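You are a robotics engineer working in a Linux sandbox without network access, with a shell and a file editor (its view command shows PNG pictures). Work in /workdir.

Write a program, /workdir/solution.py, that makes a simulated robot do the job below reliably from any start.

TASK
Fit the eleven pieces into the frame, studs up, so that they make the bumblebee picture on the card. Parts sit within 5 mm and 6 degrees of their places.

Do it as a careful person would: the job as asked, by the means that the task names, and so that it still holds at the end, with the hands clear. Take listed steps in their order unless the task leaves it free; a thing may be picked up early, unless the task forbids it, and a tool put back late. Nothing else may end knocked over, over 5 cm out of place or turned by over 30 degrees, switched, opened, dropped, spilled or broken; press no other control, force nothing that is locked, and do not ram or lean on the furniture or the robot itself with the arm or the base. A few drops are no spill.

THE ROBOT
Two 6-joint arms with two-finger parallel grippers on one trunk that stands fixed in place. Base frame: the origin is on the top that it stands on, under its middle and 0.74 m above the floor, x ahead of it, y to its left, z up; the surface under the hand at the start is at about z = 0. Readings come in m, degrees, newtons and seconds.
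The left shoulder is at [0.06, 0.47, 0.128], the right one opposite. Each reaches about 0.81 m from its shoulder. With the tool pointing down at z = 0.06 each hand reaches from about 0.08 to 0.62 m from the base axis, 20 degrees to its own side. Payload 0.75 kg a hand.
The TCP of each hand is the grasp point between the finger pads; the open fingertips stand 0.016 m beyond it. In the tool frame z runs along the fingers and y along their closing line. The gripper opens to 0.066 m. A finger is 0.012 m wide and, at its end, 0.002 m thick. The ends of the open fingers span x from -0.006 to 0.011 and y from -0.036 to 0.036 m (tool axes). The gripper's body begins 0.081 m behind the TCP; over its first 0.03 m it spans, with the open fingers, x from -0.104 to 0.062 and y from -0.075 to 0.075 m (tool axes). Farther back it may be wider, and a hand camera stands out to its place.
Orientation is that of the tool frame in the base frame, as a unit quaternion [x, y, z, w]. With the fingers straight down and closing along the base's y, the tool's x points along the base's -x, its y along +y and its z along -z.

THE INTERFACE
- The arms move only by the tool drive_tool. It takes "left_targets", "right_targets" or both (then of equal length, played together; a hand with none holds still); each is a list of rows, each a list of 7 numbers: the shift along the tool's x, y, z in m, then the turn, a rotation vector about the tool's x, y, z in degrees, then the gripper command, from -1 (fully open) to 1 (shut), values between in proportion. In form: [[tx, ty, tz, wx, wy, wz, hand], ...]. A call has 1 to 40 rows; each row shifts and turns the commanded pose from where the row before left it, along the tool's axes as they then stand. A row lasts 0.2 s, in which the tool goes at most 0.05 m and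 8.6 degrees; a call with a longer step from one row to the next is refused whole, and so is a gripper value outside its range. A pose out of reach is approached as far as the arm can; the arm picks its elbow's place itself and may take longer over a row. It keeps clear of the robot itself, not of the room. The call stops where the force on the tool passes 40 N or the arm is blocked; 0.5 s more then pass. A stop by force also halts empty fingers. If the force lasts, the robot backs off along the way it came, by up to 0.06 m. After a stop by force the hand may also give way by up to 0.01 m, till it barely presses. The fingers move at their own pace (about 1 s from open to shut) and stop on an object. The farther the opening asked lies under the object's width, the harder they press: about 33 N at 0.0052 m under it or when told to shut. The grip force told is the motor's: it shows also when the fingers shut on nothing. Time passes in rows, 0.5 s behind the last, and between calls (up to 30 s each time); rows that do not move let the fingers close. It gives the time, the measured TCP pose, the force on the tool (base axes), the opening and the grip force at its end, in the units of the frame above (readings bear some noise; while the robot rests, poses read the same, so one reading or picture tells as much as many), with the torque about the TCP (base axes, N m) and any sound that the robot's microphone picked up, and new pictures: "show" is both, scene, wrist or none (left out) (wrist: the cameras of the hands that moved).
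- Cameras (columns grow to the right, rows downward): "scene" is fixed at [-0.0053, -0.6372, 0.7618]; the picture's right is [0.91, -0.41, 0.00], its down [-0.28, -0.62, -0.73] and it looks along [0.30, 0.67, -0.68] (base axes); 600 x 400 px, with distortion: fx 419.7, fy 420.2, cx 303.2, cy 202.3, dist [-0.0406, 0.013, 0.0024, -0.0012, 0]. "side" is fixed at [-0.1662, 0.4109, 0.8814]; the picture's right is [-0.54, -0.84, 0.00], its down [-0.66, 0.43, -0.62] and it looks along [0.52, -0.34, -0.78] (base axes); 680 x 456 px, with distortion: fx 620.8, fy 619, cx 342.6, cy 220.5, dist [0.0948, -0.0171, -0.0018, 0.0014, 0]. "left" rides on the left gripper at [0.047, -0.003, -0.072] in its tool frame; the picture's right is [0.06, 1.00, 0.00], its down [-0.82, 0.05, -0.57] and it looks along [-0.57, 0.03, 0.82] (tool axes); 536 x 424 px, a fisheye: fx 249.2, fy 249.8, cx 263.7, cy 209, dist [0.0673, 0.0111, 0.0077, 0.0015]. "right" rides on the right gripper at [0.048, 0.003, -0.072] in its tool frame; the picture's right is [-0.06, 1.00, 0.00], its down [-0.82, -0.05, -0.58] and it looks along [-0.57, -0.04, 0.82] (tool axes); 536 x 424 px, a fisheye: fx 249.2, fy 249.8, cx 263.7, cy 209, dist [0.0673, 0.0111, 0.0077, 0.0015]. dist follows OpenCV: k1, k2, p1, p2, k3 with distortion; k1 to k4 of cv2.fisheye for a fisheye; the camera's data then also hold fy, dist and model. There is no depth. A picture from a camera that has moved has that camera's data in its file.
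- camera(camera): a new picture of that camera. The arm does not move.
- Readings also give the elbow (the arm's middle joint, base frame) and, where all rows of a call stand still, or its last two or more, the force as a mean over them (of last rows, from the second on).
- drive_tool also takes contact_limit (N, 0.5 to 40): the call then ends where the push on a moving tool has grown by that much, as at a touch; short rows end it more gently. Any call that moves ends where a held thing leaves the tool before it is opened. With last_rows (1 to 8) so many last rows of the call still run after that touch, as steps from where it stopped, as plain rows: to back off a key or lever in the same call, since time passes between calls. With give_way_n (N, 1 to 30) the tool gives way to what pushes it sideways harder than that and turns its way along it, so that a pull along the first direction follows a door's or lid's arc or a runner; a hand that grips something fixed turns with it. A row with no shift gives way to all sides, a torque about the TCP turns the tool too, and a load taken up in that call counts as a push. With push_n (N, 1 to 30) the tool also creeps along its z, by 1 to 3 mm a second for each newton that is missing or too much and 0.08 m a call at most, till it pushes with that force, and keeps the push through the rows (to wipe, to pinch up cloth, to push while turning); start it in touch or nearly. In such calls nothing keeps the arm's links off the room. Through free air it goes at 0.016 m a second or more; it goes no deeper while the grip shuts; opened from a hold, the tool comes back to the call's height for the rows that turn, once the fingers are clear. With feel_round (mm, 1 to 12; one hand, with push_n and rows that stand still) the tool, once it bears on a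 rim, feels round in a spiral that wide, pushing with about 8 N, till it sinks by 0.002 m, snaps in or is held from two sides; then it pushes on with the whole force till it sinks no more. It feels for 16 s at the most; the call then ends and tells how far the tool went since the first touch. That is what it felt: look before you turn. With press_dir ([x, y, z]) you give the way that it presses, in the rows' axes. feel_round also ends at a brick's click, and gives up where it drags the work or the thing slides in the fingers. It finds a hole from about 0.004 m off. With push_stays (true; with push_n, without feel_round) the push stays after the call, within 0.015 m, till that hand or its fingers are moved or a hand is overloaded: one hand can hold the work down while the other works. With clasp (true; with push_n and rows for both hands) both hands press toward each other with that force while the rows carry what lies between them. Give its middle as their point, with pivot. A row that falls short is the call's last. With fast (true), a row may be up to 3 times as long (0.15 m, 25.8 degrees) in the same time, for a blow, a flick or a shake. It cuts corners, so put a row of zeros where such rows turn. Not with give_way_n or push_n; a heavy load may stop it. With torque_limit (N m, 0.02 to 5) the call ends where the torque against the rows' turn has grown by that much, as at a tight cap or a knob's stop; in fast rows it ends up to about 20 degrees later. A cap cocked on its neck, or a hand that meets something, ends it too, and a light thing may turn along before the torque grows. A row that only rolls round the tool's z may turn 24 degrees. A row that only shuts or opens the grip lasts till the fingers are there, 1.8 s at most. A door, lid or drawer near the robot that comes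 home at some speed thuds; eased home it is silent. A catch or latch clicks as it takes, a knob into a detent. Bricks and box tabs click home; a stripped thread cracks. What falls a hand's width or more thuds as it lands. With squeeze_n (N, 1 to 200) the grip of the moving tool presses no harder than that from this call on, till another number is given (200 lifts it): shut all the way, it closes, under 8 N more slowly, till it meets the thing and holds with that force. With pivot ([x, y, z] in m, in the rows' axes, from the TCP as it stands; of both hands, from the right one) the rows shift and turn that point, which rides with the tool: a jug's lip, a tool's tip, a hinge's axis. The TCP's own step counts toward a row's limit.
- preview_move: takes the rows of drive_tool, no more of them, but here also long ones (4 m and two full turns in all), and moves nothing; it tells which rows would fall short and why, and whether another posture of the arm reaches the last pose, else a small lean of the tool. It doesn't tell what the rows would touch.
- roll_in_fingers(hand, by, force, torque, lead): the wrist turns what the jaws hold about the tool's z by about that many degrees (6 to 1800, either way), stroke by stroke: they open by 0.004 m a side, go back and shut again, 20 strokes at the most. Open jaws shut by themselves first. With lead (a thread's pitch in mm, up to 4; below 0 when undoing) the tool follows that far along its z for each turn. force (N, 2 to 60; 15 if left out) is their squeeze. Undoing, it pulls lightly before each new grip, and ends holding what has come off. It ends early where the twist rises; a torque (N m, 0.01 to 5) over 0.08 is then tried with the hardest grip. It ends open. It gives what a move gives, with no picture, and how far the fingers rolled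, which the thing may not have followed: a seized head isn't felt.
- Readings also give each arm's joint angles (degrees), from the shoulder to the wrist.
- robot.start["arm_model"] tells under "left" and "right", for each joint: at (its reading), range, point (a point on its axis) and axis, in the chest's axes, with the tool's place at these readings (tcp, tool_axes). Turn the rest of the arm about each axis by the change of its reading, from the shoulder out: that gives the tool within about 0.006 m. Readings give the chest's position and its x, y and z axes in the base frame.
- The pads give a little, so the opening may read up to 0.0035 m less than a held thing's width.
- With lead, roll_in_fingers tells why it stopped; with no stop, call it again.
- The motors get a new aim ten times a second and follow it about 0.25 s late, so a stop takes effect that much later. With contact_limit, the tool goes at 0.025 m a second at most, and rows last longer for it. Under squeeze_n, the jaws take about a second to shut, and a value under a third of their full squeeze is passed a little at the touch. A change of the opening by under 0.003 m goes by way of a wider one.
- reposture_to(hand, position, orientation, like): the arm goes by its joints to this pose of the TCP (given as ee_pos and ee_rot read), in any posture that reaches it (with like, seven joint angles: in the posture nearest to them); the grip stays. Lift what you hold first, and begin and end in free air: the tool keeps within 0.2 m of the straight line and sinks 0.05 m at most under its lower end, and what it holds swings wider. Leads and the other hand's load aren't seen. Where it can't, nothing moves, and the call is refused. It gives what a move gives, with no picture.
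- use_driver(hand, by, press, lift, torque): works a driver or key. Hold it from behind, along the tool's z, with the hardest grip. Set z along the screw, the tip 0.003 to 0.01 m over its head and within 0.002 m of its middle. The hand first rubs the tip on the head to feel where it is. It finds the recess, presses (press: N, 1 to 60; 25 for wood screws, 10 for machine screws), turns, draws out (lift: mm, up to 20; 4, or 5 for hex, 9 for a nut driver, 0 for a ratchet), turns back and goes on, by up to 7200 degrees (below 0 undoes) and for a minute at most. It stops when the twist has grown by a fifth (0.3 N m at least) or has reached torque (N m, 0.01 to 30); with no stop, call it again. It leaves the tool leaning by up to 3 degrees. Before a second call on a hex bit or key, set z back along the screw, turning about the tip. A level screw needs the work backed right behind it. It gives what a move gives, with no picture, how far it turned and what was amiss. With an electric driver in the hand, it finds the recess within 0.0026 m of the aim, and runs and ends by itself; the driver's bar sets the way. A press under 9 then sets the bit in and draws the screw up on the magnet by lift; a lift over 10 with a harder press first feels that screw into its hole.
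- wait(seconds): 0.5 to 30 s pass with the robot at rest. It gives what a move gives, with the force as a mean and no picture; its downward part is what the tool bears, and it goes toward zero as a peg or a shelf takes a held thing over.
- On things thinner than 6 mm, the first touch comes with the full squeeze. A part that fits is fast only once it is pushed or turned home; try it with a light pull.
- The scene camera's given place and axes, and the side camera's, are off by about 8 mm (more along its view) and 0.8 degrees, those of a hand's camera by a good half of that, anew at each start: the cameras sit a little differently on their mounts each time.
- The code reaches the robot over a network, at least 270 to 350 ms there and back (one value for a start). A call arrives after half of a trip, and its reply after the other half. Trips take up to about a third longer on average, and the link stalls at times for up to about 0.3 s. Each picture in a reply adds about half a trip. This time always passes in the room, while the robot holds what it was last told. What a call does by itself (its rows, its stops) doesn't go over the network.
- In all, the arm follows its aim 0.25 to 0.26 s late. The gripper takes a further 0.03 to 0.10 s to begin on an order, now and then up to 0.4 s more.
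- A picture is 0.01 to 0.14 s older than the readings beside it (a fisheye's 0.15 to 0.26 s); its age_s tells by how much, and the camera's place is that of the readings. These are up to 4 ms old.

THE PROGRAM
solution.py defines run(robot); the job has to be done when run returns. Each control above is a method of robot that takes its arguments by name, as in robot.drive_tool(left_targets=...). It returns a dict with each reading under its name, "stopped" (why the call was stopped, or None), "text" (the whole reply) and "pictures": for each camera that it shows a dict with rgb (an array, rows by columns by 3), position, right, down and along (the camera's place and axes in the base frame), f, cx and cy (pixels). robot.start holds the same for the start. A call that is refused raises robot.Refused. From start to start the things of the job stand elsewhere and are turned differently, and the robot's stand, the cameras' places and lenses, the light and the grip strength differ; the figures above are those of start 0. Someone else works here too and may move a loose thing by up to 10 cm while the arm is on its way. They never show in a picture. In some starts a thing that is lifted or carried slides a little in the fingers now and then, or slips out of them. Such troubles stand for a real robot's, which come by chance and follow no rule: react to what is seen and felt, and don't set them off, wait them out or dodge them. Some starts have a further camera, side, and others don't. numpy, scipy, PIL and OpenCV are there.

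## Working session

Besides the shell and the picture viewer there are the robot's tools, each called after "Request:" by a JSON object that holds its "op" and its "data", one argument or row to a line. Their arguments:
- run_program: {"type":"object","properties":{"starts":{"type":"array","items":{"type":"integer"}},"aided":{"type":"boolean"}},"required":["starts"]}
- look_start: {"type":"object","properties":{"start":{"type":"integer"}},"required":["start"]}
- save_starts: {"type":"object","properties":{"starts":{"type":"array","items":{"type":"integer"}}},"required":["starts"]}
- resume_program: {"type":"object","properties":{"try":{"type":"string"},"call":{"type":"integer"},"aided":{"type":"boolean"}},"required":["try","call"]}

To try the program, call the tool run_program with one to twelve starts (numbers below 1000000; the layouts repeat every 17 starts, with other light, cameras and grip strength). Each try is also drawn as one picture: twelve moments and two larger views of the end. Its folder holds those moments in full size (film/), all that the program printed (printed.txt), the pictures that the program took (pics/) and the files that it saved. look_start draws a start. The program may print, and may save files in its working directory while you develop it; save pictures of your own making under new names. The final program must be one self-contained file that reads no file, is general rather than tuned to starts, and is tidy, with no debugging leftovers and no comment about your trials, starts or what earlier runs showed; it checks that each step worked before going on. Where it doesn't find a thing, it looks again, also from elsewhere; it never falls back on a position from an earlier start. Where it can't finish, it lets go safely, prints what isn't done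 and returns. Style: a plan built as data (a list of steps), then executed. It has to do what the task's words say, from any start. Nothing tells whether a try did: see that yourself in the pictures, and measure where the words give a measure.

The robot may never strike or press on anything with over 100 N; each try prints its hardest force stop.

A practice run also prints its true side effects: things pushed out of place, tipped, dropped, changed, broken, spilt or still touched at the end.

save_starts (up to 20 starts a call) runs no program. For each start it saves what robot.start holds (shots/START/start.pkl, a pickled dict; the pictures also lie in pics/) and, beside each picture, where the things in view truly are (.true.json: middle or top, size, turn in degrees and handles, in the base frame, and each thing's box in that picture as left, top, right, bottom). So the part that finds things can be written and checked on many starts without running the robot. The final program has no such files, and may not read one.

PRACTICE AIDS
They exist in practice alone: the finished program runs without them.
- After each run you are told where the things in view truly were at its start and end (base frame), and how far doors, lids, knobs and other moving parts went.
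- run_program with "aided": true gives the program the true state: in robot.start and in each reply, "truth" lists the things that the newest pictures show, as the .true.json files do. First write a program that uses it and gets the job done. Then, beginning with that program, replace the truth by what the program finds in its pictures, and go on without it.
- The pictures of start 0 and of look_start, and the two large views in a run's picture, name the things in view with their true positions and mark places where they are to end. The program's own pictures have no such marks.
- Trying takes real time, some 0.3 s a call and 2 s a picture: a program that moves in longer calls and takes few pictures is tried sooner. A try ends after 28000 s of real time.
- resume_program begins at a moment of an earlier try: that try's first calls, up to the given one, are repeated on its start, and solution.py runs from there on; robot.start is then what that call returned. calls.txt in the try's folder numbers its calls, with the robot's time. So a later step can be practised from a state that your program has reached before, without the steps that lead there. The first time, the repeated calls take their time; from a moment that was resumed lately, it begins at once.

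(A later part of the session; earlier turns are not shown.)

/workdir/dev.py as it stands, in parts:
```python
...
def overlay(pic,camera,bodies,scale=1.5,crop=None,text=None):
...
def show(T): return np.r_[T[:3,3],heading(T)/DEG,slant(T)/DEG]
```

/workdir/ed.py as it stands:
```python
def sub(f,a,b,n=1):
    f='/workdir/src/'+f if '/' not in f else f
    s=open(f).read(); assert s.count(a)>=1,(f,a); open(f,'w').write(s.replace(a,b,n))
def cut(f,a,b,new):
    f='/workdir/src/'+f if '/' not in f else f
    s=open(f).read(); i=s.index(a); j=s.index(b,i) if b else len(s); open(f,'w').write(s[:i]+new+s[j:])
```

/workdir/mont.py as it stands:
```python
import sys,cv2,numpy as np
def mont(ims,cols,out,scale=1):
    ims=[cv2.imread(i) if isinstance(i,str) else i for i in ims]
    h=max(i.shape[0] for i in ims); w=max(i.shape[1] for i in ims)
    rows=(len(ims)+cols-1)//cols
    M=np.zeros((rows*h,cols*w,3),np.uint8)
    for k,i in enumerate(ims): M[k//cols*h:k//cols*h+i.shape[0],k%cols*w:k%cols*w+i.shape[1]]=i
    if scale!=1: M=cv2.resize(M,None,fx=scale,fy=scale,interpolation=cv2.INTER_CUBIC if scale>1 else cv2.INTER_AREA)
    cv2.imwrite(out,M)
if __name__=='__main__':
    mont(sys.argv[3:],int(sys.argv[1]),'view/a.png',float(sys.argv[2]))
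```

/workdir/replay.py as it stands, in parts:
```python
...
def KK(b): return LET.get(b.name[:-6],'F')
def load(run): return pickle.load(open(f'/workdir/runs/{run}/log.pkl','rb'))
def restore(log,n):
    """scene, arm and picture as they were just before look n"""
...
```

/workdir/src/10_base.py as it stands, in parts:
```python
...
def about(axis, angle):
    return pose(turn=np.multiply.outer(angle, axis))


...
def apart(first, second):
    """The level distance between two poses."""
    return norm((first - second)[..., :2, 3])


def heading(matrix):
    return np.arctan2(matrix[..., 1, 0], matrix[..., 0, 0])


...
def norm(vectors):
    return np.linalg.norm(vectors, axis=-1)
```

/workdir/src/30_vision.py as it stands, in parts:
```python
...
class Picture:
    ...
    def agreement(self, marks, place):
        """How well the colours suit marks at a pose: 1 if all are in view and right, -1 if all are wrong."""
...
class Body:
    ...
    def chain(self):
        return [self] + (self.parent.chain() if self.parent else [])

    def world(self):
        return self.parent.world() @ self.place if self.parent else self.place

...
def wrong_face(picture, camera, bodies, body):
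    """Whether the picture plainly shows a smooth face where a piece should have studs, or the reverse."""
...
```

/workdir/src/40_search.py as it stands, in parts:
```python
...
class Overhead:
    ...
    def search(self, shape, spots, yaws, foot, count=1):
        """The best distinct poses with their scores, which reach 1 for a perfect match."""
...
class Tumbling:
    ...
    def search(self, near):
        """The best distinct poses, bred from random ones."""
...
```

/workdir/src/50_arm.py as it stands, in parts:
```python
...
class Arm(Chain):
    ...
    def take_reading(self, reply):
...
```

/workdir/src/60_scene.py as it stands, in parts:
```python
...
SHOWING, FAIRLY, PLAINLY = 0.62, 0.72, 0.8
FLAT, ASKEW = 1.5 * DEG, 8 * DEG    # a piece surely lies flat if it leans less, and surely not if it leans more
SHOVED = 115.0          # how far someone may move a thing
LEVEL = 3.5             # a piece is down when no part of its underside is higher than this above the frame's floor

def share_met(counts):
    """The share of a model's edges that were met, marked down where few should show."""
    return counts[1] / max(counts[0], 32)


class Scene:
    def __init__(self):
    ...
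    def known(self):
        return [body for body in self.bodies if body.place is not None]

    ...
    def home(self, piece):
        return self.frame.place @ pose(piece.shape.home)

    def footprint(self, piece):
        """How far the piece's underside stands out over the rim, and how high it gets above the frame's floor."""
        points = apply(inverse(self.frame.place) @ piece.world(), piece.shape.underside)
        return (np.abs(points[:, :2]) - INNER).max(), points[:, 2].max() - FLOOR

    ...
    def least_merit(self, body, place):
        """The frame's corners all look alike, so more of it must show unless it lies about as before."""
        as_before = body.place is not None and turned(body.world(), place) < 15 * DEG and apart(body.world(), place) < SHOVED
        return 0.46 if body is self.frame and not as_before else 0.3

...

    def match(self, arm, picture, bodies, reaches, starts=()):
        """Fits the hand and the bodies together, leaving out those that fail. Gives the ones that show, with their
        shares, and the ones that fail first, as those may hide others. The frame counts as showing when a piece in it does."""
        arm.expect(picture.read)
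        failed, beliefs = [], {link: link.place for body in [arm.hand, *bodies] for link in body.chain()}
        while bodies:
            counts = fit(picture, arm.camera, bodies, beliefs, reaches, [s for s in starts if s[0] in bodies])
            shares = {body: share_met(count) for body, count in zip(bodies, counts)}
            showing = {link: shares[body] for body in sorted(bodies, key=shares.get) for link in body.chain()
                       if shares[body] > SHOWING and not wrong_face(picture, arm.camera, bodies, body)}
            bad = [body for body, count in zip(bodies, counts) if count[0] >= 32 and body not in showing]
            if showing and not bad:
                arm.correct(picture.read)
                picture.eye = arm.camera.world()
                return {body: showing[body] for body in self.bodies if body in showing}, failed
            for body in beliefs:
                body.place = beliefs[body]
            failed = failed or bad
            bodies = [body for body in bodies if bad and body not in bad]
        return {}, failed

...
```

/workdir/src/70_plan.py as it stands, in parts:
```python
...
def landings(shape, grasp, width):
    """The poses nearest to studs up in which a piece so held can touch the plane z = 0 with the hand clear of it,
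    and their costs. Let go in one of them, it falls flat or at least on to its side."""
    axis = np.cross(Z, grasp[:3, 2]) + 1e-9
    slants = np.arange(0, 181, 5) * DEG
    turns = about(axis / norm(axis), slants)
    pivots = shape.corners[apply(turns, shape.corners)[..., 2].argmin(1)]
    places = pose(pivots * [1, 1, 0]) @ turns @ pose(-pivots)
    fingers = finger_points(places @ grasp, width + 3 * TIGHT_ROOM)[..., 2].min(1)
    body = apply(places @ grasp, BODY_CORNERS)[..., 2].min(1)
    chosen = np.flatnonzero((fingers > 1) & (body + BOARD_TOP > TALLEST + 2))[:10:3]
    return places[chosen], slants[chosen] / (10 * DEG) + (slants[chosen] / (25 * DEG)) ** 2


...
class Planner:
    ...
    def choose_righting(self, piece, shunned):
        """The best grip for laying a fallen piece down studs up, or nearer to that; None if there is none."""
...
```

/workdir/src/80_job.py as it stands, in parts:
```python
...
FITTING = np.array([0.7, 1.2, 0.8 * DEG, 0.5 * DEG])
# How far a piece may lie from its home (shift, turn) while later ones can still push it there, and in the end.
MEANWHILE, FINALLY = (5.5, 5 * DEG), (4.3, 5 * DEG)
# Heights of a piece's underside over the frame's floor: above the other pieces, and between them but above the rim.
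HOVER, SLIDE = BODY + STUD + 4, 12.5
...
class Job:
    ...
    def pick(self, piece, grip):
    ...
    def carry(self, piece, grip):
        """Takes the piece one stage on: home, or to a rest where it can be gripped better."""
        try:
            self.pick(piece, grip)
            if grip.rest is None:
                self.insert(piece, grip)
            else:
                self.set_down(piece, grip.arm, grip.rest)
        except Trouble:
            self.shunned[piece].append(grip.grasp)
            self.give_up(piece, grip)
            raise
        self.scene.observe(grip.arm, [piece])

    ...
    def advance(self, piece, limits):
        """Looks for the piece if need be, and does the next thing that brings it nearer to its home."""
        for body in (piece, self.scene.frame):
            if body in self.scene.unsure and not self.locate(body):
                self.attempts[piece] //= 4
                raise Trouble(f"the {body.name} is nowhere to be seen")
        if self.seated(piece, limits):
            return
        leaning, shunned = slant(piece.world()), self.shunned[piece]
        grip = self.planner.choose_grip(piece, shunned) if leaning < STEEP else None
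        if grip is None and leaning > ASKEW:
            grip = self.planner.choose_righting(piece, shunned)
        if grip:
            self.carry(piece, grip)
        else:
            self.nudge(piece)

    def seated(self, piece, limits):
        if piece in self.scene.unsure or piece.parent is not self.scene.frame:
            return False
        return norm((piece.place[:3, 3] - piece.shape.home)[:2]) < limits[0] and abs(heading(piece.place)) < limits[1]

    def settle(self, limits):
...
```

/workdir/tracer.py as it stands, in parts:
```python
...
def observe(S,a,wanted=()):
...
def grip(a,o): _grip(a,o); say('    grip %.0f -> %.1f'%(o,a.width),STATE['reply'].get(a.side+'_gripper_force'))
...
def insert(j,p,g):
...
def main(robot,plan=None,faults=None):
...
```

```bash
cd /workdir && grep -nE "FAULTS|TROUBLE|PLAN|RIGHT|MISSING|TUMBLE|NUDGE|NOGRIP|SHOVE|INSPECT|END" runs/015_start210/trace.txt | sed -E 's/hand moved \[[^]]*\]//; s/ +/ /g' | cut -c1-220 | head -110
```

```text
1: 0.0 FAULTS {'M': ('tumble', 0.76, 66, 90, 98), 'O': ('route', 0.65), 'T': ('at', 6.0, 6.0, 22, 2), 'P': ('shove', -6, -63)}
2: 28.7 PLAN N left w23 at [ 0. -12.] tilt 30 lean 0 cost 0.0 open 41 card 41 from [ 226. 451. 0. -149. 0.] home
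21: 91.2 PLAN P left w47 at [0. 0.] tilt -0 lean 0 cost 0.0 open 65 card 157 from [333. 216. 9. 70. 0.] [240. 30. 9. -30. 0.]
35: 141.5 PLAN P right w47 at [0. 0.] tilt -10 lean 0 cost 0.1 open 65 card 80 from [240. 29. 10. -30. 0.] home
43: 166.4 SHOVE ('shove', -6, -63)
71: 225.2 PLAN N right w23 at [ 0. -12.] tilt -0 lean 0 cost 0.0 open 41 card 159 from [351. -64. 17. -91. 1.] home
112: 330.4 TROUBLE the notched piece does not go in
121: 358.0 PLAN N right w23 at [ 0. -12.] tilt -0 lean 0 cost 0.0 open 41 card 81 from [241. -88. 9. 0. 0.] home
162: 454.3 TROUBLE the notched piece does not go in
171: 485.9 PLAN N right w23 at [24. 12.] tilt -0 lean 0 cost 0.0 open 41 card 148 from [272. -58. 9. 90. 0.] home
199: 562.4 PLAN N right w23 at [-24. 12.] tilt -0 lean 0 cost 0.0 open 41 card 152 from [ 350. -129. 22. -92. 22.] home
242: 666.7 TROUBLE the notched piece does not go in
251: 695.3 PLAN N right w23 at [-24. 12.] tilt -0 lean 0 cost 0.0 open 41 card 96 from [270. -59. 9. 90. 0.] home
262: 738.2 look#96 r C34/34 P!16/17 O35/35 N137/137 off [-1.4 0.3 21.6 -0.7 0.2 0. ] true [61.9 -0.9 20. -1. ] held [-0.9 0. 0.8 -0.4 -0.2 0.3] MISSING F 4.3s
263: 738.2 TROUBLE the frame does not show
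272: 767.9 PLAN N right w23 at [24. 12.] tilt -0 lean 0 cost 0.0 open 41 card 149 from [273. -57. 9. 90. 0.] home
321: 902.7 TROUBLE the notched piece does not go in
330: 933.1 PLAN N right w23 at [24. 12.] tilt -0 lean 0 cost 0.0 open 41 card 100 from [270. -60. 9. 90. 0.] home
338: 967.0 look#122 r C39/39 L54/59 P!12/12 O170/171 N143/143 off [-0.8 1.9 55.8 -0.4 -0.8 0.1] true [63.9 -0.8 55. 0. ] held [-0.3 -0. 0. 1.2 0.3 0. ] MISSING F 2.8s
339: 967.0 TROUBLE the frame does not show
347: 997.8 PLAN N right w23 at [-24. 12.] tilt -0 lean 0 cost 0.0 open 41 card 145 from [270. -59. 9. 89. 0.] home
384:1079.1 TROUBLE the notched piece does not go in
393:1107.5 PLAN N right w23 at [-24. 12.] tilt -0 lean 0 cost 0.0 open 41 card 96 from [270. -58. 9. 90. 0.] home
404:1144.6 look#143 r C34/34 P!14/17 O36/36 N139/139 off [-3.2 0.6 22. -0.5 0.3 -0.2] true [60.9 0.1 21. -1. ] held [ 0. 0. -1.9 -0.4 -0.5 0.2] MISSING F 2.5s
405:1144.6 TROUBLE the frame does not show
414:1172.5 PLAN N right w23 at [24. 12.] tilt -0 lean 0 cost 0.0 open 41 card 102 from [272. -59. 9. 90. 0.] home
422:1203.8 look#149 r C37/37 L56/60 P!11/11 O175/175 N138/138 off [-1. 1.2 58.1 -0.3 -0.8 0.7] true [63.9 -0.8 58. 0. ] held [-0.1 0. 0.7 -0.4 -0.5 -0.2] MISSING F 2.6s
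423:1203.8 TROUBLE the frame does not show
431:1233.5 PLAN N right w23 at [24. 12.] tilt -0 lean 0 cost 0.0 open 41 card 147 from [270. -59. 9. 90. 0.] home
472:1342.3 TROUBLE the notched piece does not go in
481:1371.0 PLAN O right w47 at [0. 0.] tilt -0 lean 0 cost 0.0 open 65 card 153 from [ 318. -284. 11. 126. 1.] home
489:1402.1 TROUBLE staged drop
491:1406.7 look#171 r F120/265 L26/26 P89/109 N181/196 MISSING O true [ 362. -166. 32.] tilt 42 glimpse [ 357. -169. 34.] 5.0s
492:1411.2 look#172 r F96/228 C56/60 L78/79 P85/113 N164/165 MISSING O true [ 362. -166. 32.] tilt 42 glimpse [ 358. -170. 40.] 5.0s
493:1418.9 look#173 r F61/187 C121/125 G112/117 P88/112 N89/92 MISSING O true [ 362. -166. 32.] tilt 42 glimpse [ 367. -170. 45.] 5.7s
494:1430.0 look#174 r F60/167 C165/169 L98/103 G37/38 P93/112 T!12/13 N59/62 MISSING O true [ 362. -166. 32.] tilt 42 glimpse [ 354. -159. 44.] 5.2s
496:1438.2 RIGHT O right w47 open 65 at [-12. -12. 9.] hand slant 40 lean -2 z 22 from [ 360. -162. 23. -11. 40.] | rest [ 360. -180. 9. 0. 0.] hand slant 0 lean 0 z 18 0.4s
511:1484.7 PLAN P right w23 at [12. 0.] tilt 30 lean 0 cost 0.8 open 41 card 84 from [ 391. -142. 9. -91. 1.] [ 150. -240. 0. 180. 0.]
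525:1529.3 PLAN O right w47 at [0. 0.] tilt -20 lean 0 cost 0.0 open 65 card 95 from [ 366. -186. 9. -23. 0.] home
544:1576.1 PLAN P right w23 at [12. 0.] tilt -0 lean 0 cost 0.0 open 41 card 66 from [ 150. -241. -2. -180. 0.] home
563:1636.8 PLAN B left w47 at [-12. 0.] tilt 10 lean 0 cost 0.0 open 65 card 102 from [448. 237. 9. -9. 0.] home
582:1696.4 PLAN M left w47 at [-12. 0.] tilt -0 lean 0 cost 0.0 open 65 card 73 from [ 106. 185. 2. -166. 0.] home
590:1723.1 TUMBLE M 26 [305. 110. 89. 33. 26.]
591:1726.2 TROUBLE staged drop
594:1730.9 PLAN M left w47 at [-12. 0.] tilt -0 lean 0 cost 0.0 open 65 card 170 from [290. 107. 9. 20. 0.] home
613:1776.1 PLAN T right w23 at [12. 0.] tilt 20 lean 0 cost 0.0 open 41 card 30 from [ 87. -200. -5. -101. 6.] home
617:1799.9 TROUBLE the right arm cannot reach that far
621:1813.8 PLAN T right w23 at [12. 0.] tilt -20 lean 0 cost 0.0 open 41 card 57 from [ 92. -197. -5. -98. 2.] home
633:1844.6 TROUBLE staged drop
642:1869.1 PLAN T left w23 at [0. 0.] tilt 10 lean 0 cost 0.0 open 41 card 142 from [271. 34. 9. -89. 0.] home
653:1901.3 END P[-1.6 0.5 0. 0.6] O[-0.5 1.8 -0.2 0.4] M[0.3 1.2 0. 0.2] B[ 0.4 1.8 -0.3 -0. ]
```

```bash
cd /workdir && sed -n '43,90p' runs/015_start210/trace.txt | grep -v "reach z" | sed -E 's/ +/ /g' | cut -c1-220; python mont.py 3 0.8 runs/015_start210/ov/0{25,26,27,33,34,35}.jpg
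```

```text
 166.4 SHOVE ('shove', -6, -63)
 172.3 look#24 r F33/162 L99/101 P117/117 O111/114 N130/138 hand moved [-5.6 -1.4 -0.2] off [-2.9 -7.2 56.1 -0.4 0. 1. ] true [60.8 -7.4 55. 1. ] held [-0.4 0.1 0.1 0.1 0.2 0.1] 3.5s
 172.3 entry [-0.1 -0.1] room 4.0
 179.1 look#25 r F26/122 L52/53 P124/124 O39/39 N136/140 hand moved [-0.1 -0.2 -0.5] off [-1.5 0.2 21.6 0.2 0.1 0.1] true [62.5 0.7 20. 0. ] held [-0.5 0.1 0.3 0.2 0.2 0.1] 2.5s
 183.6 look#26 r F32/120 P124/124 O35/36 N128/135 hand moved [-0. -0. -0.3] off [-1.1 -0.4 12.1 -0.5 -0.6 -0.1] true [62.5 0.7 11. 0. ] held [-0.5 0.1 0.3 0.2 0.2 0.1] 2.0s
 188.2 entry [-0.1 -0.1] room 4.0
 190.7 look#27 r F34/147 L50/51 P120/120 O38/39 N135/138 hand moved [-0.1 0.1 0. ] off [-1.6 -1.6 20.9 -1. 0.5 0.1] true [62.5 -0.3 20. 0. ] held [-0.5 0.1 0.4 0.4 -1.1 0.1] 2.3s
 193.0 look#28 r F29/134 L55/56 P125/125 O38/39 N130/138 hand moved [ 0.1 0. -0.1] off [-1.4 -0.7 21.6 0.1 0. -0.2] true [62.5 0.7 21. 0. ] held [-0.5 0.1 0.4 0.5 -0.9 0. ] 2.5s
 199.1 look#29 r F38/120 P125/125 O35/35 N129/131 hand moved [-0.1 -0.1 -0.1] off [-1.5 0.3 13.2 -0.1 -0.4 0.1] true [62.5 0.7 12. 0. ] held [-0.5 0.1 0.4 0.5 -0.9 0. ] 2.5s
 203.9 entry [-0.1 -0.1] room 4.0
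 208.1 look#30 r F27/128 L57/58 P126/126 O39/40 N134/138 hand moved [ 0. -0.1 -0.2] off [-1.3 -0.6 22.8 -1. 0.2 0. ] true [62.3 -1.7 22. -1. ] held [-0.6 0.1 0.5 0.7 -2.1 0. ] 2.0s
 215.8 look#31 r F33/118 P127/127 O28/28 N140/144 hand moved [ 0.3 -0.2 0.2] off [-0.9 -0.3 12.5 0.3 0.8 0.1] true [62.3 -1.7 11. -1. ] held [-0.6 0.1 0.5 0.7 -2.1 0.1] 2.5s
 221.4 grip 55 -> 54.8 0.1
 225.2 look#32 r F27/167 L80/83 P131/131 O87/89 N147/148 hand moved [-0.3 0.5 1. ] off [ 1.5 -0.2 -8. -0.3 0.2 0.3] true [65.5 0.8 -9. 0. ] 1.8s
 225.2 PLAN N right w23 at [ 0. -12.] tilt -0 lean 0 cost 0.0 open 41 card 159 from [351. -64. 17. -91. 1.] home
 231.1 look#33 r F71/184 C46/46 P48/49 O128/142 N162/163 hand moved [-0.5 -0.4 -1.2] 2.2s
 237.8 look#34 r F50/136 C42/42 P41/42 N147/147 hand moved [0.4 0.3 0.3] 2.2s
 244.1 grip 0 -> 22.2 26.9
 247.8 look#35 r O109/123 N116/117 hand moved [-0. -0.2 0.1] held [-0.1 0. -0.5 1.5 -0.5 0.2] 2.2s
 251.2 look#36 r F55/111 C35/38 P51/53 O116/116 N109/110 hand moved [-0. 0.2 -0.2] off [-4.2 0.6 56.5 -0.3 -0.4 -0.4] true [58.7 1.1 56. 0. ] held [-0.1 0. -0.5 1.6 -0.5 0.2] 2.5s
 251.2 entry [-0.1 -0.1] room 2.4
 258.9 look#37 r F30/73 C!15/18 P50/53 O111/113 N105/106 hand moved [0.3 0.4 0.4] off [-1.9 1.4 22.2 0.8 -0.1 -0.2] true [61.7 2.2 21. 0. ] held [-0.1 0. -0.5 1.9 -0.6 0.1] 2.1s
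 268.4 look#38 r F25/59 C!11/13 P53/56 O97/101 N101/102 hand moved [-0.1 0. 0. ] off [-1.1 2.1 12.7 0.5 -0.9 0. ] true [61.6 3.2 11. 0. ] held [-0.1 0. -0.5 1.9 -0.6 0.2] 2.4s
 273.1 entry [-0.1 -0.1] room 2.3
 277.4 look#39 r F30/70 C!15/18 P51/53 O108/111 N105/106 hand moved [ 0.2 -0.2 -0.1] off [-1.1 1.3 21.7 1.2 -0.4 -0.1] true [61.7 2.2 21. 0. ] held [ 0. 0. -0.4 2.7 0.4 -0. ] 2.3s
```

View /workdir/view/a.png

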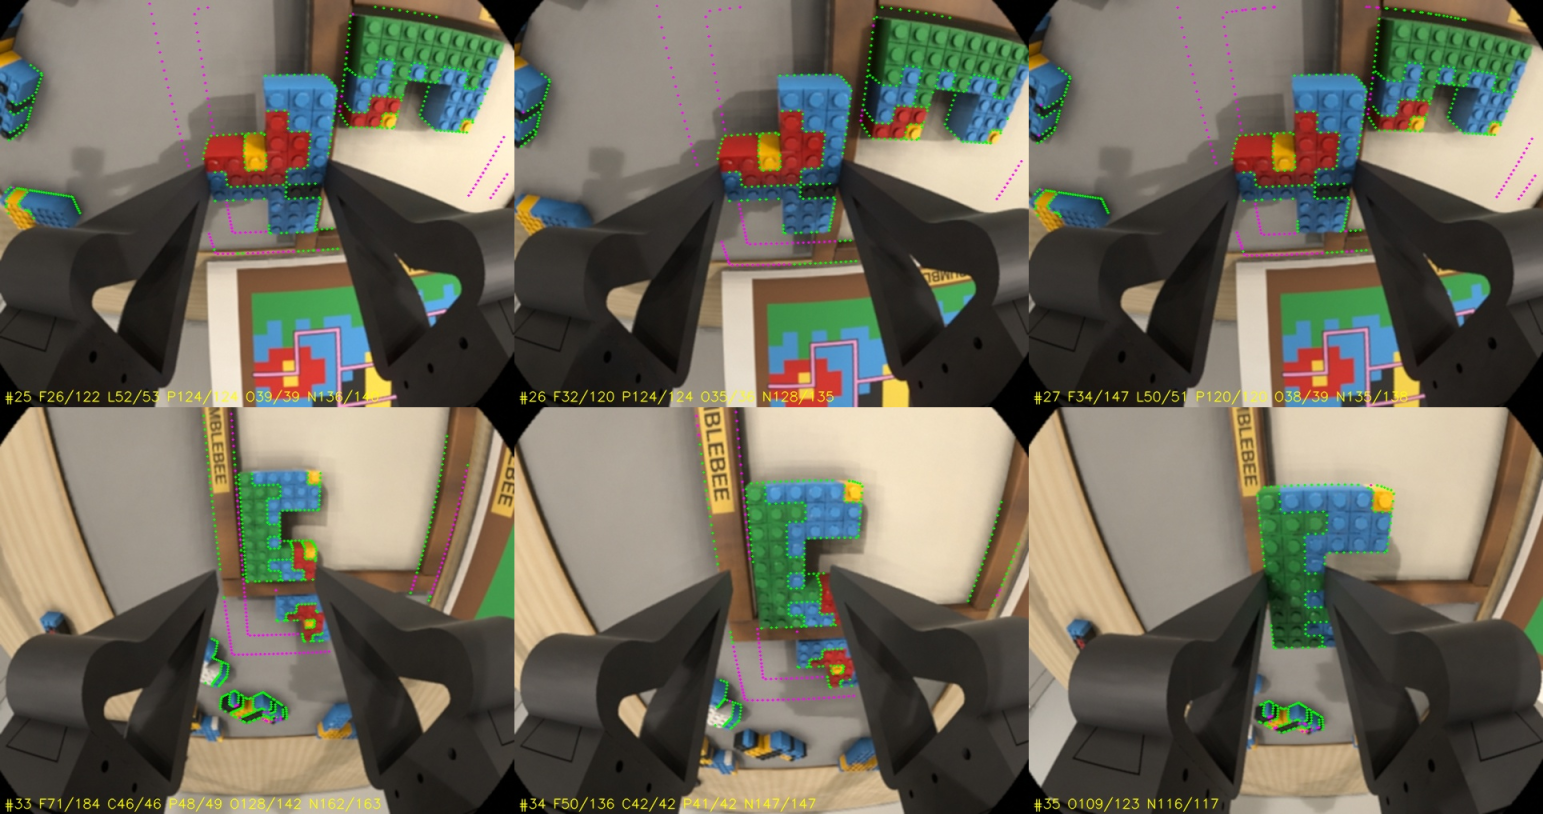

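```bash
cd /workdir && cat > t32.py <<'E'
import glob,re,numpy as np
rows=[]
for f in sorted(glob.glob('runs/01[25]_*/trace.txt')):
    if '210' in f: continue
    for l in open(f):
        m=re.search(r'look#(\d+) . F(\d+)/(\d+)',l)
        if m: rows.append((int(m.group(2))/int(m.group(3)),int(m.group(3)),f[5:-10],int(m.group(1))))
rows.sort()
print(len(rows))
for lo in (32,60,90): 
    r=[x for x in rows if x[1]>=lo]; print(lo,[(round(x[0],2),)+x[1:] for x in r[:14]]); print(np.histogram([x[0] for x in r],[0,.3,.4,.45,.5,.55,.62,.8,1.01])[0])
r=[]
for l in open('runs/015_start210/trace.txt'):
    m=re.search(r'look#(\d+) . F!?(\d+)/(\d+)',l)
    if m and 23<int(m.group(1))<175 and int(m.group(3))>=32: r.append(int(m.group(2))/int(m.group(3)))
print('wrong',np.histogram(r,[0,.3,.4,.45,.5,.55,.62,.8,1.01])[0])
E
python t32.py; cat > t33.py <<'E'
from replay import *
log=load('015_start210')
S,a,e=restore(log,24)
_bo=Scene.bear_out
def bo(S,p,b,place,sc):
    r=_bo(S,p,b,place,sc)
    if b is S.frame: print('  try',show(place).round(0),'->',show(r[0]).round(0),'share %.2f agree %.2f'%(r[1],p.agreement(b.shape.marks,r[0])),'need',S.least_merit(b,r[0]))
    return r
Scene.bear_out=bo
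print('belief',show(S.frame.place),'true',show(e['truth']['F']) if 'F' in e['truth'] else None)
seen=S.observe(a,[b for b in S.bodies if KK(b) in e['wanted']]); print([KK(b) for b in seen],show(S.frame.place))
cv2.imwrite('view/a.png',overlay(S.picture,a.camera,S.known(),1.5))
E
OMP_NUM_THREADS=1 python t33.py
```

```text
1763
32 [(0.37, 46, '015_start201', 128), (0.44, 70, '015_start207', 192), (0.46, 67, '015_start207', 187), (0.46, 69, '012_start43', 114), (0.49, 57, '015_start201', 98), (0.49, 140, '015_start201', 127), (0.51, 73, '015_start207', 175), (0.51, 69, '015_start207', 181), (0.52, 91, '015_start207', 186), (0.55, 40, '012_start42', 70), (0.55, 119, '015_start201', 122), (0.57, 241, '012_start10', 94), (0.58, 100, '015_start207', 180), (0.58, 101, '015_start207', 174)]
[   0    1    1    4    3   12  126 1504]
60 [(0.44, 70, '015_start207', 192), (0.46, 67, '015_start207', 187), (0.46, 69, '012_start43', 114), (0.49, 140, '015_start201', 127), (0.51, 73, '015_start207', 175), (0.51, 69, '015_start207', 181), (0.52, 91, '015_start207', 186), (0.55, 119, '015_start201', 122), (0.57, 241, '012_start10', 94), (0.58, 100, '015_start207', 180), (0.58, 101, '015_start207', 174), (0.59, 148, '015_start204', 103), (0.61, 99, '015_start207', 191), (0.61, 257, '015_start205', 105)]
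[   0    0    1    3    3    9  114 1336]
90 [(0.49, 140, '015_start201', 127), (0.52, 91, '015_start207', 186), (0.55, 119, '015_start201', 122), (0.57, 241, '012_start10', 94), (0.58, 100, '015_start207', 180), (0.58, 101, '015_start207', 174), (0.59, 148, '015_start204', 103), (0.61, 99, '015_start207', 191), (0.61, 257, '015_start205', 105), (0.61, 181, '015_start205', 107), (0.62, 224, '015_start202', 96), (0.62, 208, '012_start44', 106), (0.63, 92, '015_start207', 188), (0.64, 107, '015_start204', 99)]
[   0    0    0    1    1    9   86 1112]
wrong [71 18 11  4  0  0  7  9]
belief [395.93 -68.5    8.99 -91.04   0.01] true [400.  -7.   9. -92.   0.]
['F', 'L', 'P', 'O', 'N'] [395.99 -68.49   8.99 -91.05   0.  ]
```

View /workdir/view/a.png

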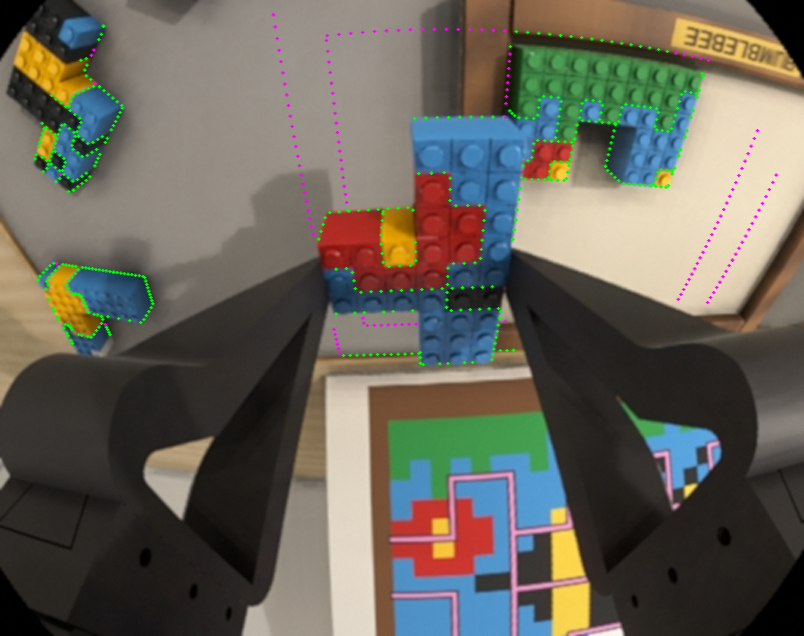

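```bash
cd /workdir && cp -r src old/src_015 && cat > e1.py <<'E'
from ed import *
sub('src/60_scene.py','''        shares, and the ones that fail first, as those may hide others. The frame counts as showing when a piece in it does."""''',
'''        shares, and the ones that fail first, as those may hide others."""''')
sub('src/60_scene.py','''            shares = {body: share_met(count) for body, count in zip(bodies, counts)}
            showing = {link: shares[body] for body in sorted(bodies, key=shares.get) for link in body.chain()
                       if shares[body] > SHOWING and not wrong_face(picture, arm.camera, bodies, body)}
''','''            showing = self.showing(picture, arm.camera, dict(zip(bodies, counts)))
''')
sub('src/60_scene.py','''    def match(self, arm''','''    def showing(self, picture, camera, counts):
        """The bodies whose edges were met, with their shares. Where little of the frame is to be seen,
        a piece that lies at its home stands in for it."""
        shares = {body: met / max(expected, 32) for body, (expected, met) in counts.items()}
        shares = {body: share for body, share in shares.items()
                  if share > SHOWING and not wrong_face(picture, camera, list(counts), body)}
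        witnesses = [share for body, share in shares.items() if body is self.frame or self.at_home(body, ROUGHLY)]
        if witnesses and self.frame in counts and counts[self.frame][1] > 0.45 * (counts[self.frame][0] - 40):
            shares[self.frame] = max(witnesses)
        return shares

    def match(self, arm''')
sub('src/60_scene.py','''def share_met(counts):
    """The share of a model's edges that were met, marked down where few should show."""
    return counts[1] / max(counts[0], 32)


''','')
sub('src/60_scene.py','''    def footprint(self, piece):''','''    def at_home(self, piece, limits):
        return piece.parent is self.frame and apart(piece.world(), self.home(piece)) < limits[0] \\
            and abs(heading(piece.place)) < limits[1]

    def footprint(self, piece):''')
sub('src/60_scene.py','''SHOVED = 115.0 ''','''# How far a piece may lie from its home (shift, turn): to speak for the frame, while later pieces can still
# push it there, and in the end.
ROUGHLY, MEANWHILE, FINALLY = (12, 10 * DEG), (5.5, 5 * DEG), (4.3, 5 * DEG)
SHOVED = 115.0 ''')
sub('src/80_job.py','''# How far a piece may lie from its home (shift, turn) while later ones can still push it there, and in the end.
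MEANWHILE, FINALLY = (5.5, 5 * DEG), (4.3, 5 * DEG)
''','')
sub('src/80_job.py','''        if piece in self.scene.unsure or piece.parent is not self.scene.frame:
            return False
        return norm((piece.place[:3, 3] - piece.shape.home)[:2]) < limits[0] and abs(heading(piece.place)) < limits[1]
''','''        return piece not in self.scene.unsure and self.scene.at_home(piece, limits)
''')
sub('src/70_plan.py','''    axis = np.cross(Z, grasp[:3, 2]) + 1e-9
    slants = np.arange(0, 181, 5) * DEG
    turns = about(axis / norm(axis), slants)
''','''    slants = np.arange(0, 181, 5) * DEG
    turns = about(max(X, Y, -X, -Y, key=np.cross(Z, grasp[:3, 2]).dot), slants)
''')
sub('src/70_plan.py','''    """The poses nearest to studs up in which a piece so held can touch the plane z = 0 with the hand clear of it,
    and their costs. Let go in one of them, it falls flat or at least on to its side."""''',
'''    """The poses nearest to studs up in which a piece so held can lay an edge on the plane z = 0 with the hand
    clear of it, and their costs. Let go in one of them, it falls flat or at least on to its side."""''')
sub('src/80_job.py','''        try:
            self.pick(piece, grip)''','''        self.shunned[piece].append(grip.grasp)
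        try:
            self.pick(piece, grip)''')
sub('src/80_job.py','''            self.shunned[piece].append(grip.grasp)
            self.give_up''','''            self.give_up''')
E
python e1.py; grep -n "share_met" src/*.py *.py; grep -n "" runs/015_start207/calls.txt | awk 'NR%1==0' | grep -nE "54[0-9]\.|53[0-9]\." | head -20
```

```text
e1.py:4:sub('src/60_scene.py','''            shares = {body: share_met(count) for body, count in zip(bodies, counts)}
e1.py:21:sub('src/60_scene.py','''def share_met(counts):
t29.py:30:            if b is not S.frame and share_met(x)>.75:
263:263:263 534.2 s drive_tool
264:264:264 536.1 s drive_tool
265:265:265 537.4 s drive_tool
266:266:266 540.5 s drive_tool
267:267:267 541.5 s drive_tool
268:268:268 541.9 s camera
269:269:269 546.5 s drive_tool
270:270:270 546.8 s camera
```

```bash
cd /workdir && cat > e1.py <<'E'
from ed import *
sub('src/80_job.py','''        self.shunned[piece].append(grip.grasp)
        try:
            self.pick(piece, grip)''','''        try:
            self.pick(piece, grip)''')
sub('src/80_job.py','''        except Trouble:
            self.give_up''','''        except Trouble:
            self.shunned[piece].append(grip.grasp)
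            self.give_up''')
sub('src/80_job.py','''            grip = self.planner.choose_righting(piece, shunned)
''','''            grip = self.planner.choose_righting(piece, shunned)
            shunned += [grip.grasp] if grip else []
''')
E
python e1.py; OMP_NUM_THREADS=1 python t33.py; cat > solution.py <<'E'
import sys; sys.path.insert(0,'/workdir')
import tracer
from dev import Job
def run(robot):
    tracer.main(robot,plan=[(Job.wake,),(Job.survey,),(Job.find_missing,),(Job.fit_in,'T')])
E
```

```text
belief [395.93 -68.5    8.99 -91.04   0.01] true [400.  -7.   9. -92.   0.]
['L', 'P', 'O', 'N'] [395.99 -68.5    8.99 -91.04   0.01]
```

Request:
{"op": "resume_program", "data": {
  "try": "015_start207",
  "call": 268,
  "aided": true
}}

```text
start 207: the program crashed; ended at 542 s after 0 calls; force stops 0; side effects: none; picture: runs/016_start207/film.png
truly, at the start (base frame, m): mosaic frame middle [0.365, 0.005, 0.018], turned -90.0 degrees; hooked mosaic piece middle [0.452, 0.214, 0.018], turned -89.0 degrees; chunky mosaic piece middle [0.385, -0.227, 0.018], turned -169.0 degrees; square mosaic piece middle [0.227, 0.02, 0.018], turned 148.0 degrees; large corner mosaic piece middle [0.09, -0.306, 0.009], turned -98.0 degrees; long stepped mosaic piece middle [0.281, -0.326, 0.018], turned -74.0 degrees; pronged mosaic piece middle [0.345, 0.317, 0.018], turned 98.0 degrees; straight mosaic piece middle [0.167, -0.223, 0.009], turned 91.0 degrees; short stepped mosaic piece middle [0.535, -0.301, 0.009], turned -149.0 degrees; small corner mosaic piece middle [0.374, 0.164, 0.018], turned -94.0 degrees; branched mosaic piece middle [0.417, 0.443, 0.009], turned 20.0 degrees; notched mosaic piece middle [0.252, 0.258, 0.018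], turned -47.0 degrees; grey project board middle [0.345, 0.005, 0.007], turned -90.0 degrees; picture card middle [0.63, 0.005, 0.133], turned -90.0 degrees; red t-shirt middle [0.315, 0.699, 0.024], its own corners (two of the hem, then the upper outer ends) [[0.345, 0.706, 0.001], [0.323, 0.718, 0.001], [0.266, 0.676, 0.001], [0.331, 0.779, 0.007]], the middle of its top edge [0.316, 0.638, 0.01], 23% lying open
truly, at the end (base frame, m): mosaic frame middle [0.365, 0.006, 0.018], turned -90.0 degrees; hooked mosaic piece middle [0.452, 0.214, 0.018], turned -89.0 degrees; chunky mosaic piece middle [0.385, -0.227, 0.018], turned -169.0 degrees; square mosaic piece middle [0.227, 0.02, 0.018], turned 148.0 degrees; large corner mosaic piece middle [0.09, -0.306, 0.009], turned -98.0 degrees; long stepped mosaic piece middle [0.281, -0.326, 0.018], turned -74.0 degrees; pronged mosaic piece middle [0.352, -0.066, 0.026], turned -90.0 degrees; straight mosaic piece middle [0.347, 0.171, 0.021], turned -62.0 degrees; short stepped mosaic piece middle [0.343, -0.007, 0.026], turned -90.0 degrees; small corner mosaic piece middle [0.32, 0.076, 0.026], turned -90.0 degrees; branched mosaic piece middle [0.32, 0.028, 0.026], turned -90.0 degrees; notched mosaic piece middle [0.317, -0.055, 0.026], turned -90.0 degrees; grey project board middle [0.345, 0.005, 0.007], turned -90.0 degrees; picture card middle [0.63, 0.005, 0.133], turned -90.0 degrees
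Traceback (most recent call last):
  File "/workdir/tracer.py", line 136, in main
    try: dev.run(robot)
         ~~~~~~~^^^^^^^
  File "/workdir/src/80_job.py", line 329, in run
    job = Job(robot)
  File "/workdir/tracer.py", line 92, in jinit
    def jinit(j,robot): _J(j,robot); STATE['job']=j
                        ~~^^^^^^^^^
  File "/workdir/src/80_job.py", line 33, in __init__
    self.arms = [Arm(robot, side) for side in ("right", "left")]
                 ~~~^^^^^^^^^^^^^
  File "/workdir/src/50_arm.py", line 103, in __init__
    lens = start["pictures"][side]
           ~~~~~~~~~~~~~~~~~^^^^^^
KeyError: 'right'
Traceback (most recent call last):
  File "solution.py", line 5, in run
    tracer.main(robot,plan=[(Job.wake,),(Job.survey,),(Job.find_missing,),(Job.fit_in,'T')])
    ~~~~~~~~~~~^^^^^^^^^^^^^^^^^^^^^^^^^^^^^^^^^^^^^^^^^^^^^^^^^^^^^^^^^^^^^^^^^^^^^^^^^^^^^
  File "/workdir/tracer.py", line 139, in main
    pickle.dump(LOG,open('log.pkl','wb')); j=STATE['job']; S=j.scene
                                             ~~~~~^^^^^^^
KeyError: 'job'
```

```bash
cd /workdir && cat > solution.py <<'E'
import sys; sys.path.insert(0,'/workdir')
import tracer, pickle
from dev import Job
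def run(robot):
    robot.start=pickle.load(open('/workdir/runs/015_start207/log.pkl','rb'))[0]['start']
    def sync(j):
        for a in j.arms: a.take_reading(robot.wait(seconds=0.5))
    tracer.main(robot,plan=[(sync,),(Job.wake,),(Job.survey,),(Job.find_missing,),(Job.fit_in,'T')])
E
```

```text
(no output)
```

Request:
{"op": "resume_program", "data": {
  "try": "015_start207",
  "call": 268,
  "aided": true
}}

```text
start 207: the program ran to its end; ended at 953 s after 177 calls; force stops 0; side effects: none; picture: runs/017_start207/film.png
truly, at the start (base frame, m): mosaic frame middle [0.365, 0.005, 0.018], turned -90.0 degrees; hooked mosaic piece middle [0.452, 0.214, 0.018], turned -89.0 degrees; chunky mosaic piece middle [0.385, -0.227, 0.018], turned -169.0 degrees; square mosaic piece middle [0.227, 0.02, 0.018], turned 148.0 degrees; large corner mosaic piece middle [0.09, -0.306, 0.009], turned -98.0 degrees; long stepped mosaic piece middle [0.281, -0.326, 0.018], turned -74.0 degrees; pronged mosaic piece middle [0.345, 0.317, 0.018], turned 98.0 degrees; straight mosaic piece middle [0.167, -0.223, 0.009], turned 91.0 degrees; short stepped mosaic piece middle [0.535, -0.301, 0.009], turned -149.0 degrees; small corner mosaic piece middle [0.374, 0.164, 0.018], turned -94.0 degrees; branched mosaic piece middle [0.417, 0.443, 0.009], turned 20.0 degrees; notched mosaic piece middle [0.252, 0.258, 0.018], turned -47.0 degrees; grey project board middle [0.345, 0.005, 0.007], turned -90.0 degrees; picture card middle [0.63, 0.005, 0.133], turned -90.0 degrees; red t-shirt middle [0.315, 0.699, 0.024], its own corners (two of the hem, then the upper outer ends) [[0.345, 0.706, 0.001], [0.323, 0.718, 0.001], [0.266, 0.676, 0.001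], [0.331, 0.779, 0.007]], the middle of its top edge [0.316, 0.638, 0.01], 23% lying open
truly, at the end (base frame, m): mosaic frame middle [0.365, 0.006, 0.018], turned -90.0 degrees; hooked mosaic piece middle [0.452, 0.214, 0.018], turned -89.0 degrees; chunky mosaic piece middle [0.385, -0.227, 0.018], turned -169.0 degrees; square mosaic piece middle [0.227, 0.02, 0.018], turned 148.0 degrees; large corner mosaic piece middle [0.09, -0.306, 0.009], turned -98.0 degrees; long stepped mosaic piece middle [0.281, -0.326, 0.018], turned -74.0 degrees; pronged mosaic piece middle [0.352, -0.066, 0.026], turned -90.0 degrees; straight mosaic piece middle [0.36, 0.167, 0.021], turned 0.0 degrees; short stepped mosaic piece middle [0.343, -0.007, 0.026], turned -90.0 degrees; small corner mosaic piece middle [0.32, 0.076, 0.026], turned -90.0 degrees; branched mosaic piece middle [0.32, 0.028, 0.026], turned -90.0 degrees; notched mosaic piece middle [0.317, -0.055, 0.026], turned -90.0 degrees; red t-shirt middle [0.315, 0.699, 0.024], its own corners (two of the hem, then the upper outer ends) [[0.345, 0.706, 0.001], [0.323, 0.718, 0.001], [0.266, 0.676, 0.001], [0.331, 0.779, 0.007]], the middle of its top edge [0.316, 0.638, 0.01], 23% lying open; teal t-shirt middle [0.072, 0.708, 0.028], its own corners (two of the hem, then the upper outer ends) [[0.037, 0.747, 0.002], [0.097, 0.733, 0.002], [0.113, 0.773, 0.011], [0.006, 0.686, 0.001]], the middle of its top edge [0.098, 0.652, 0.015], 20% lying open
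Trouble: the straight piece is not where it was seen before.
Trouble: the straight piece is not where it was seen before.
Trouble: the straight piece does not show.
Trouble: the straight piece does not show.
Trouble: the straight piece is not where it was seen before.
Trouble: the straight piece is not where it was seen before.
Trouble: the straight piece does not show.
Trouble: the straight piece does not show.
Not done: not seen in place: hooked piece, chunky piece, square piece, large corner piece, long stepped piece, pronged piece, straight piece.
t=953 pics 58
```

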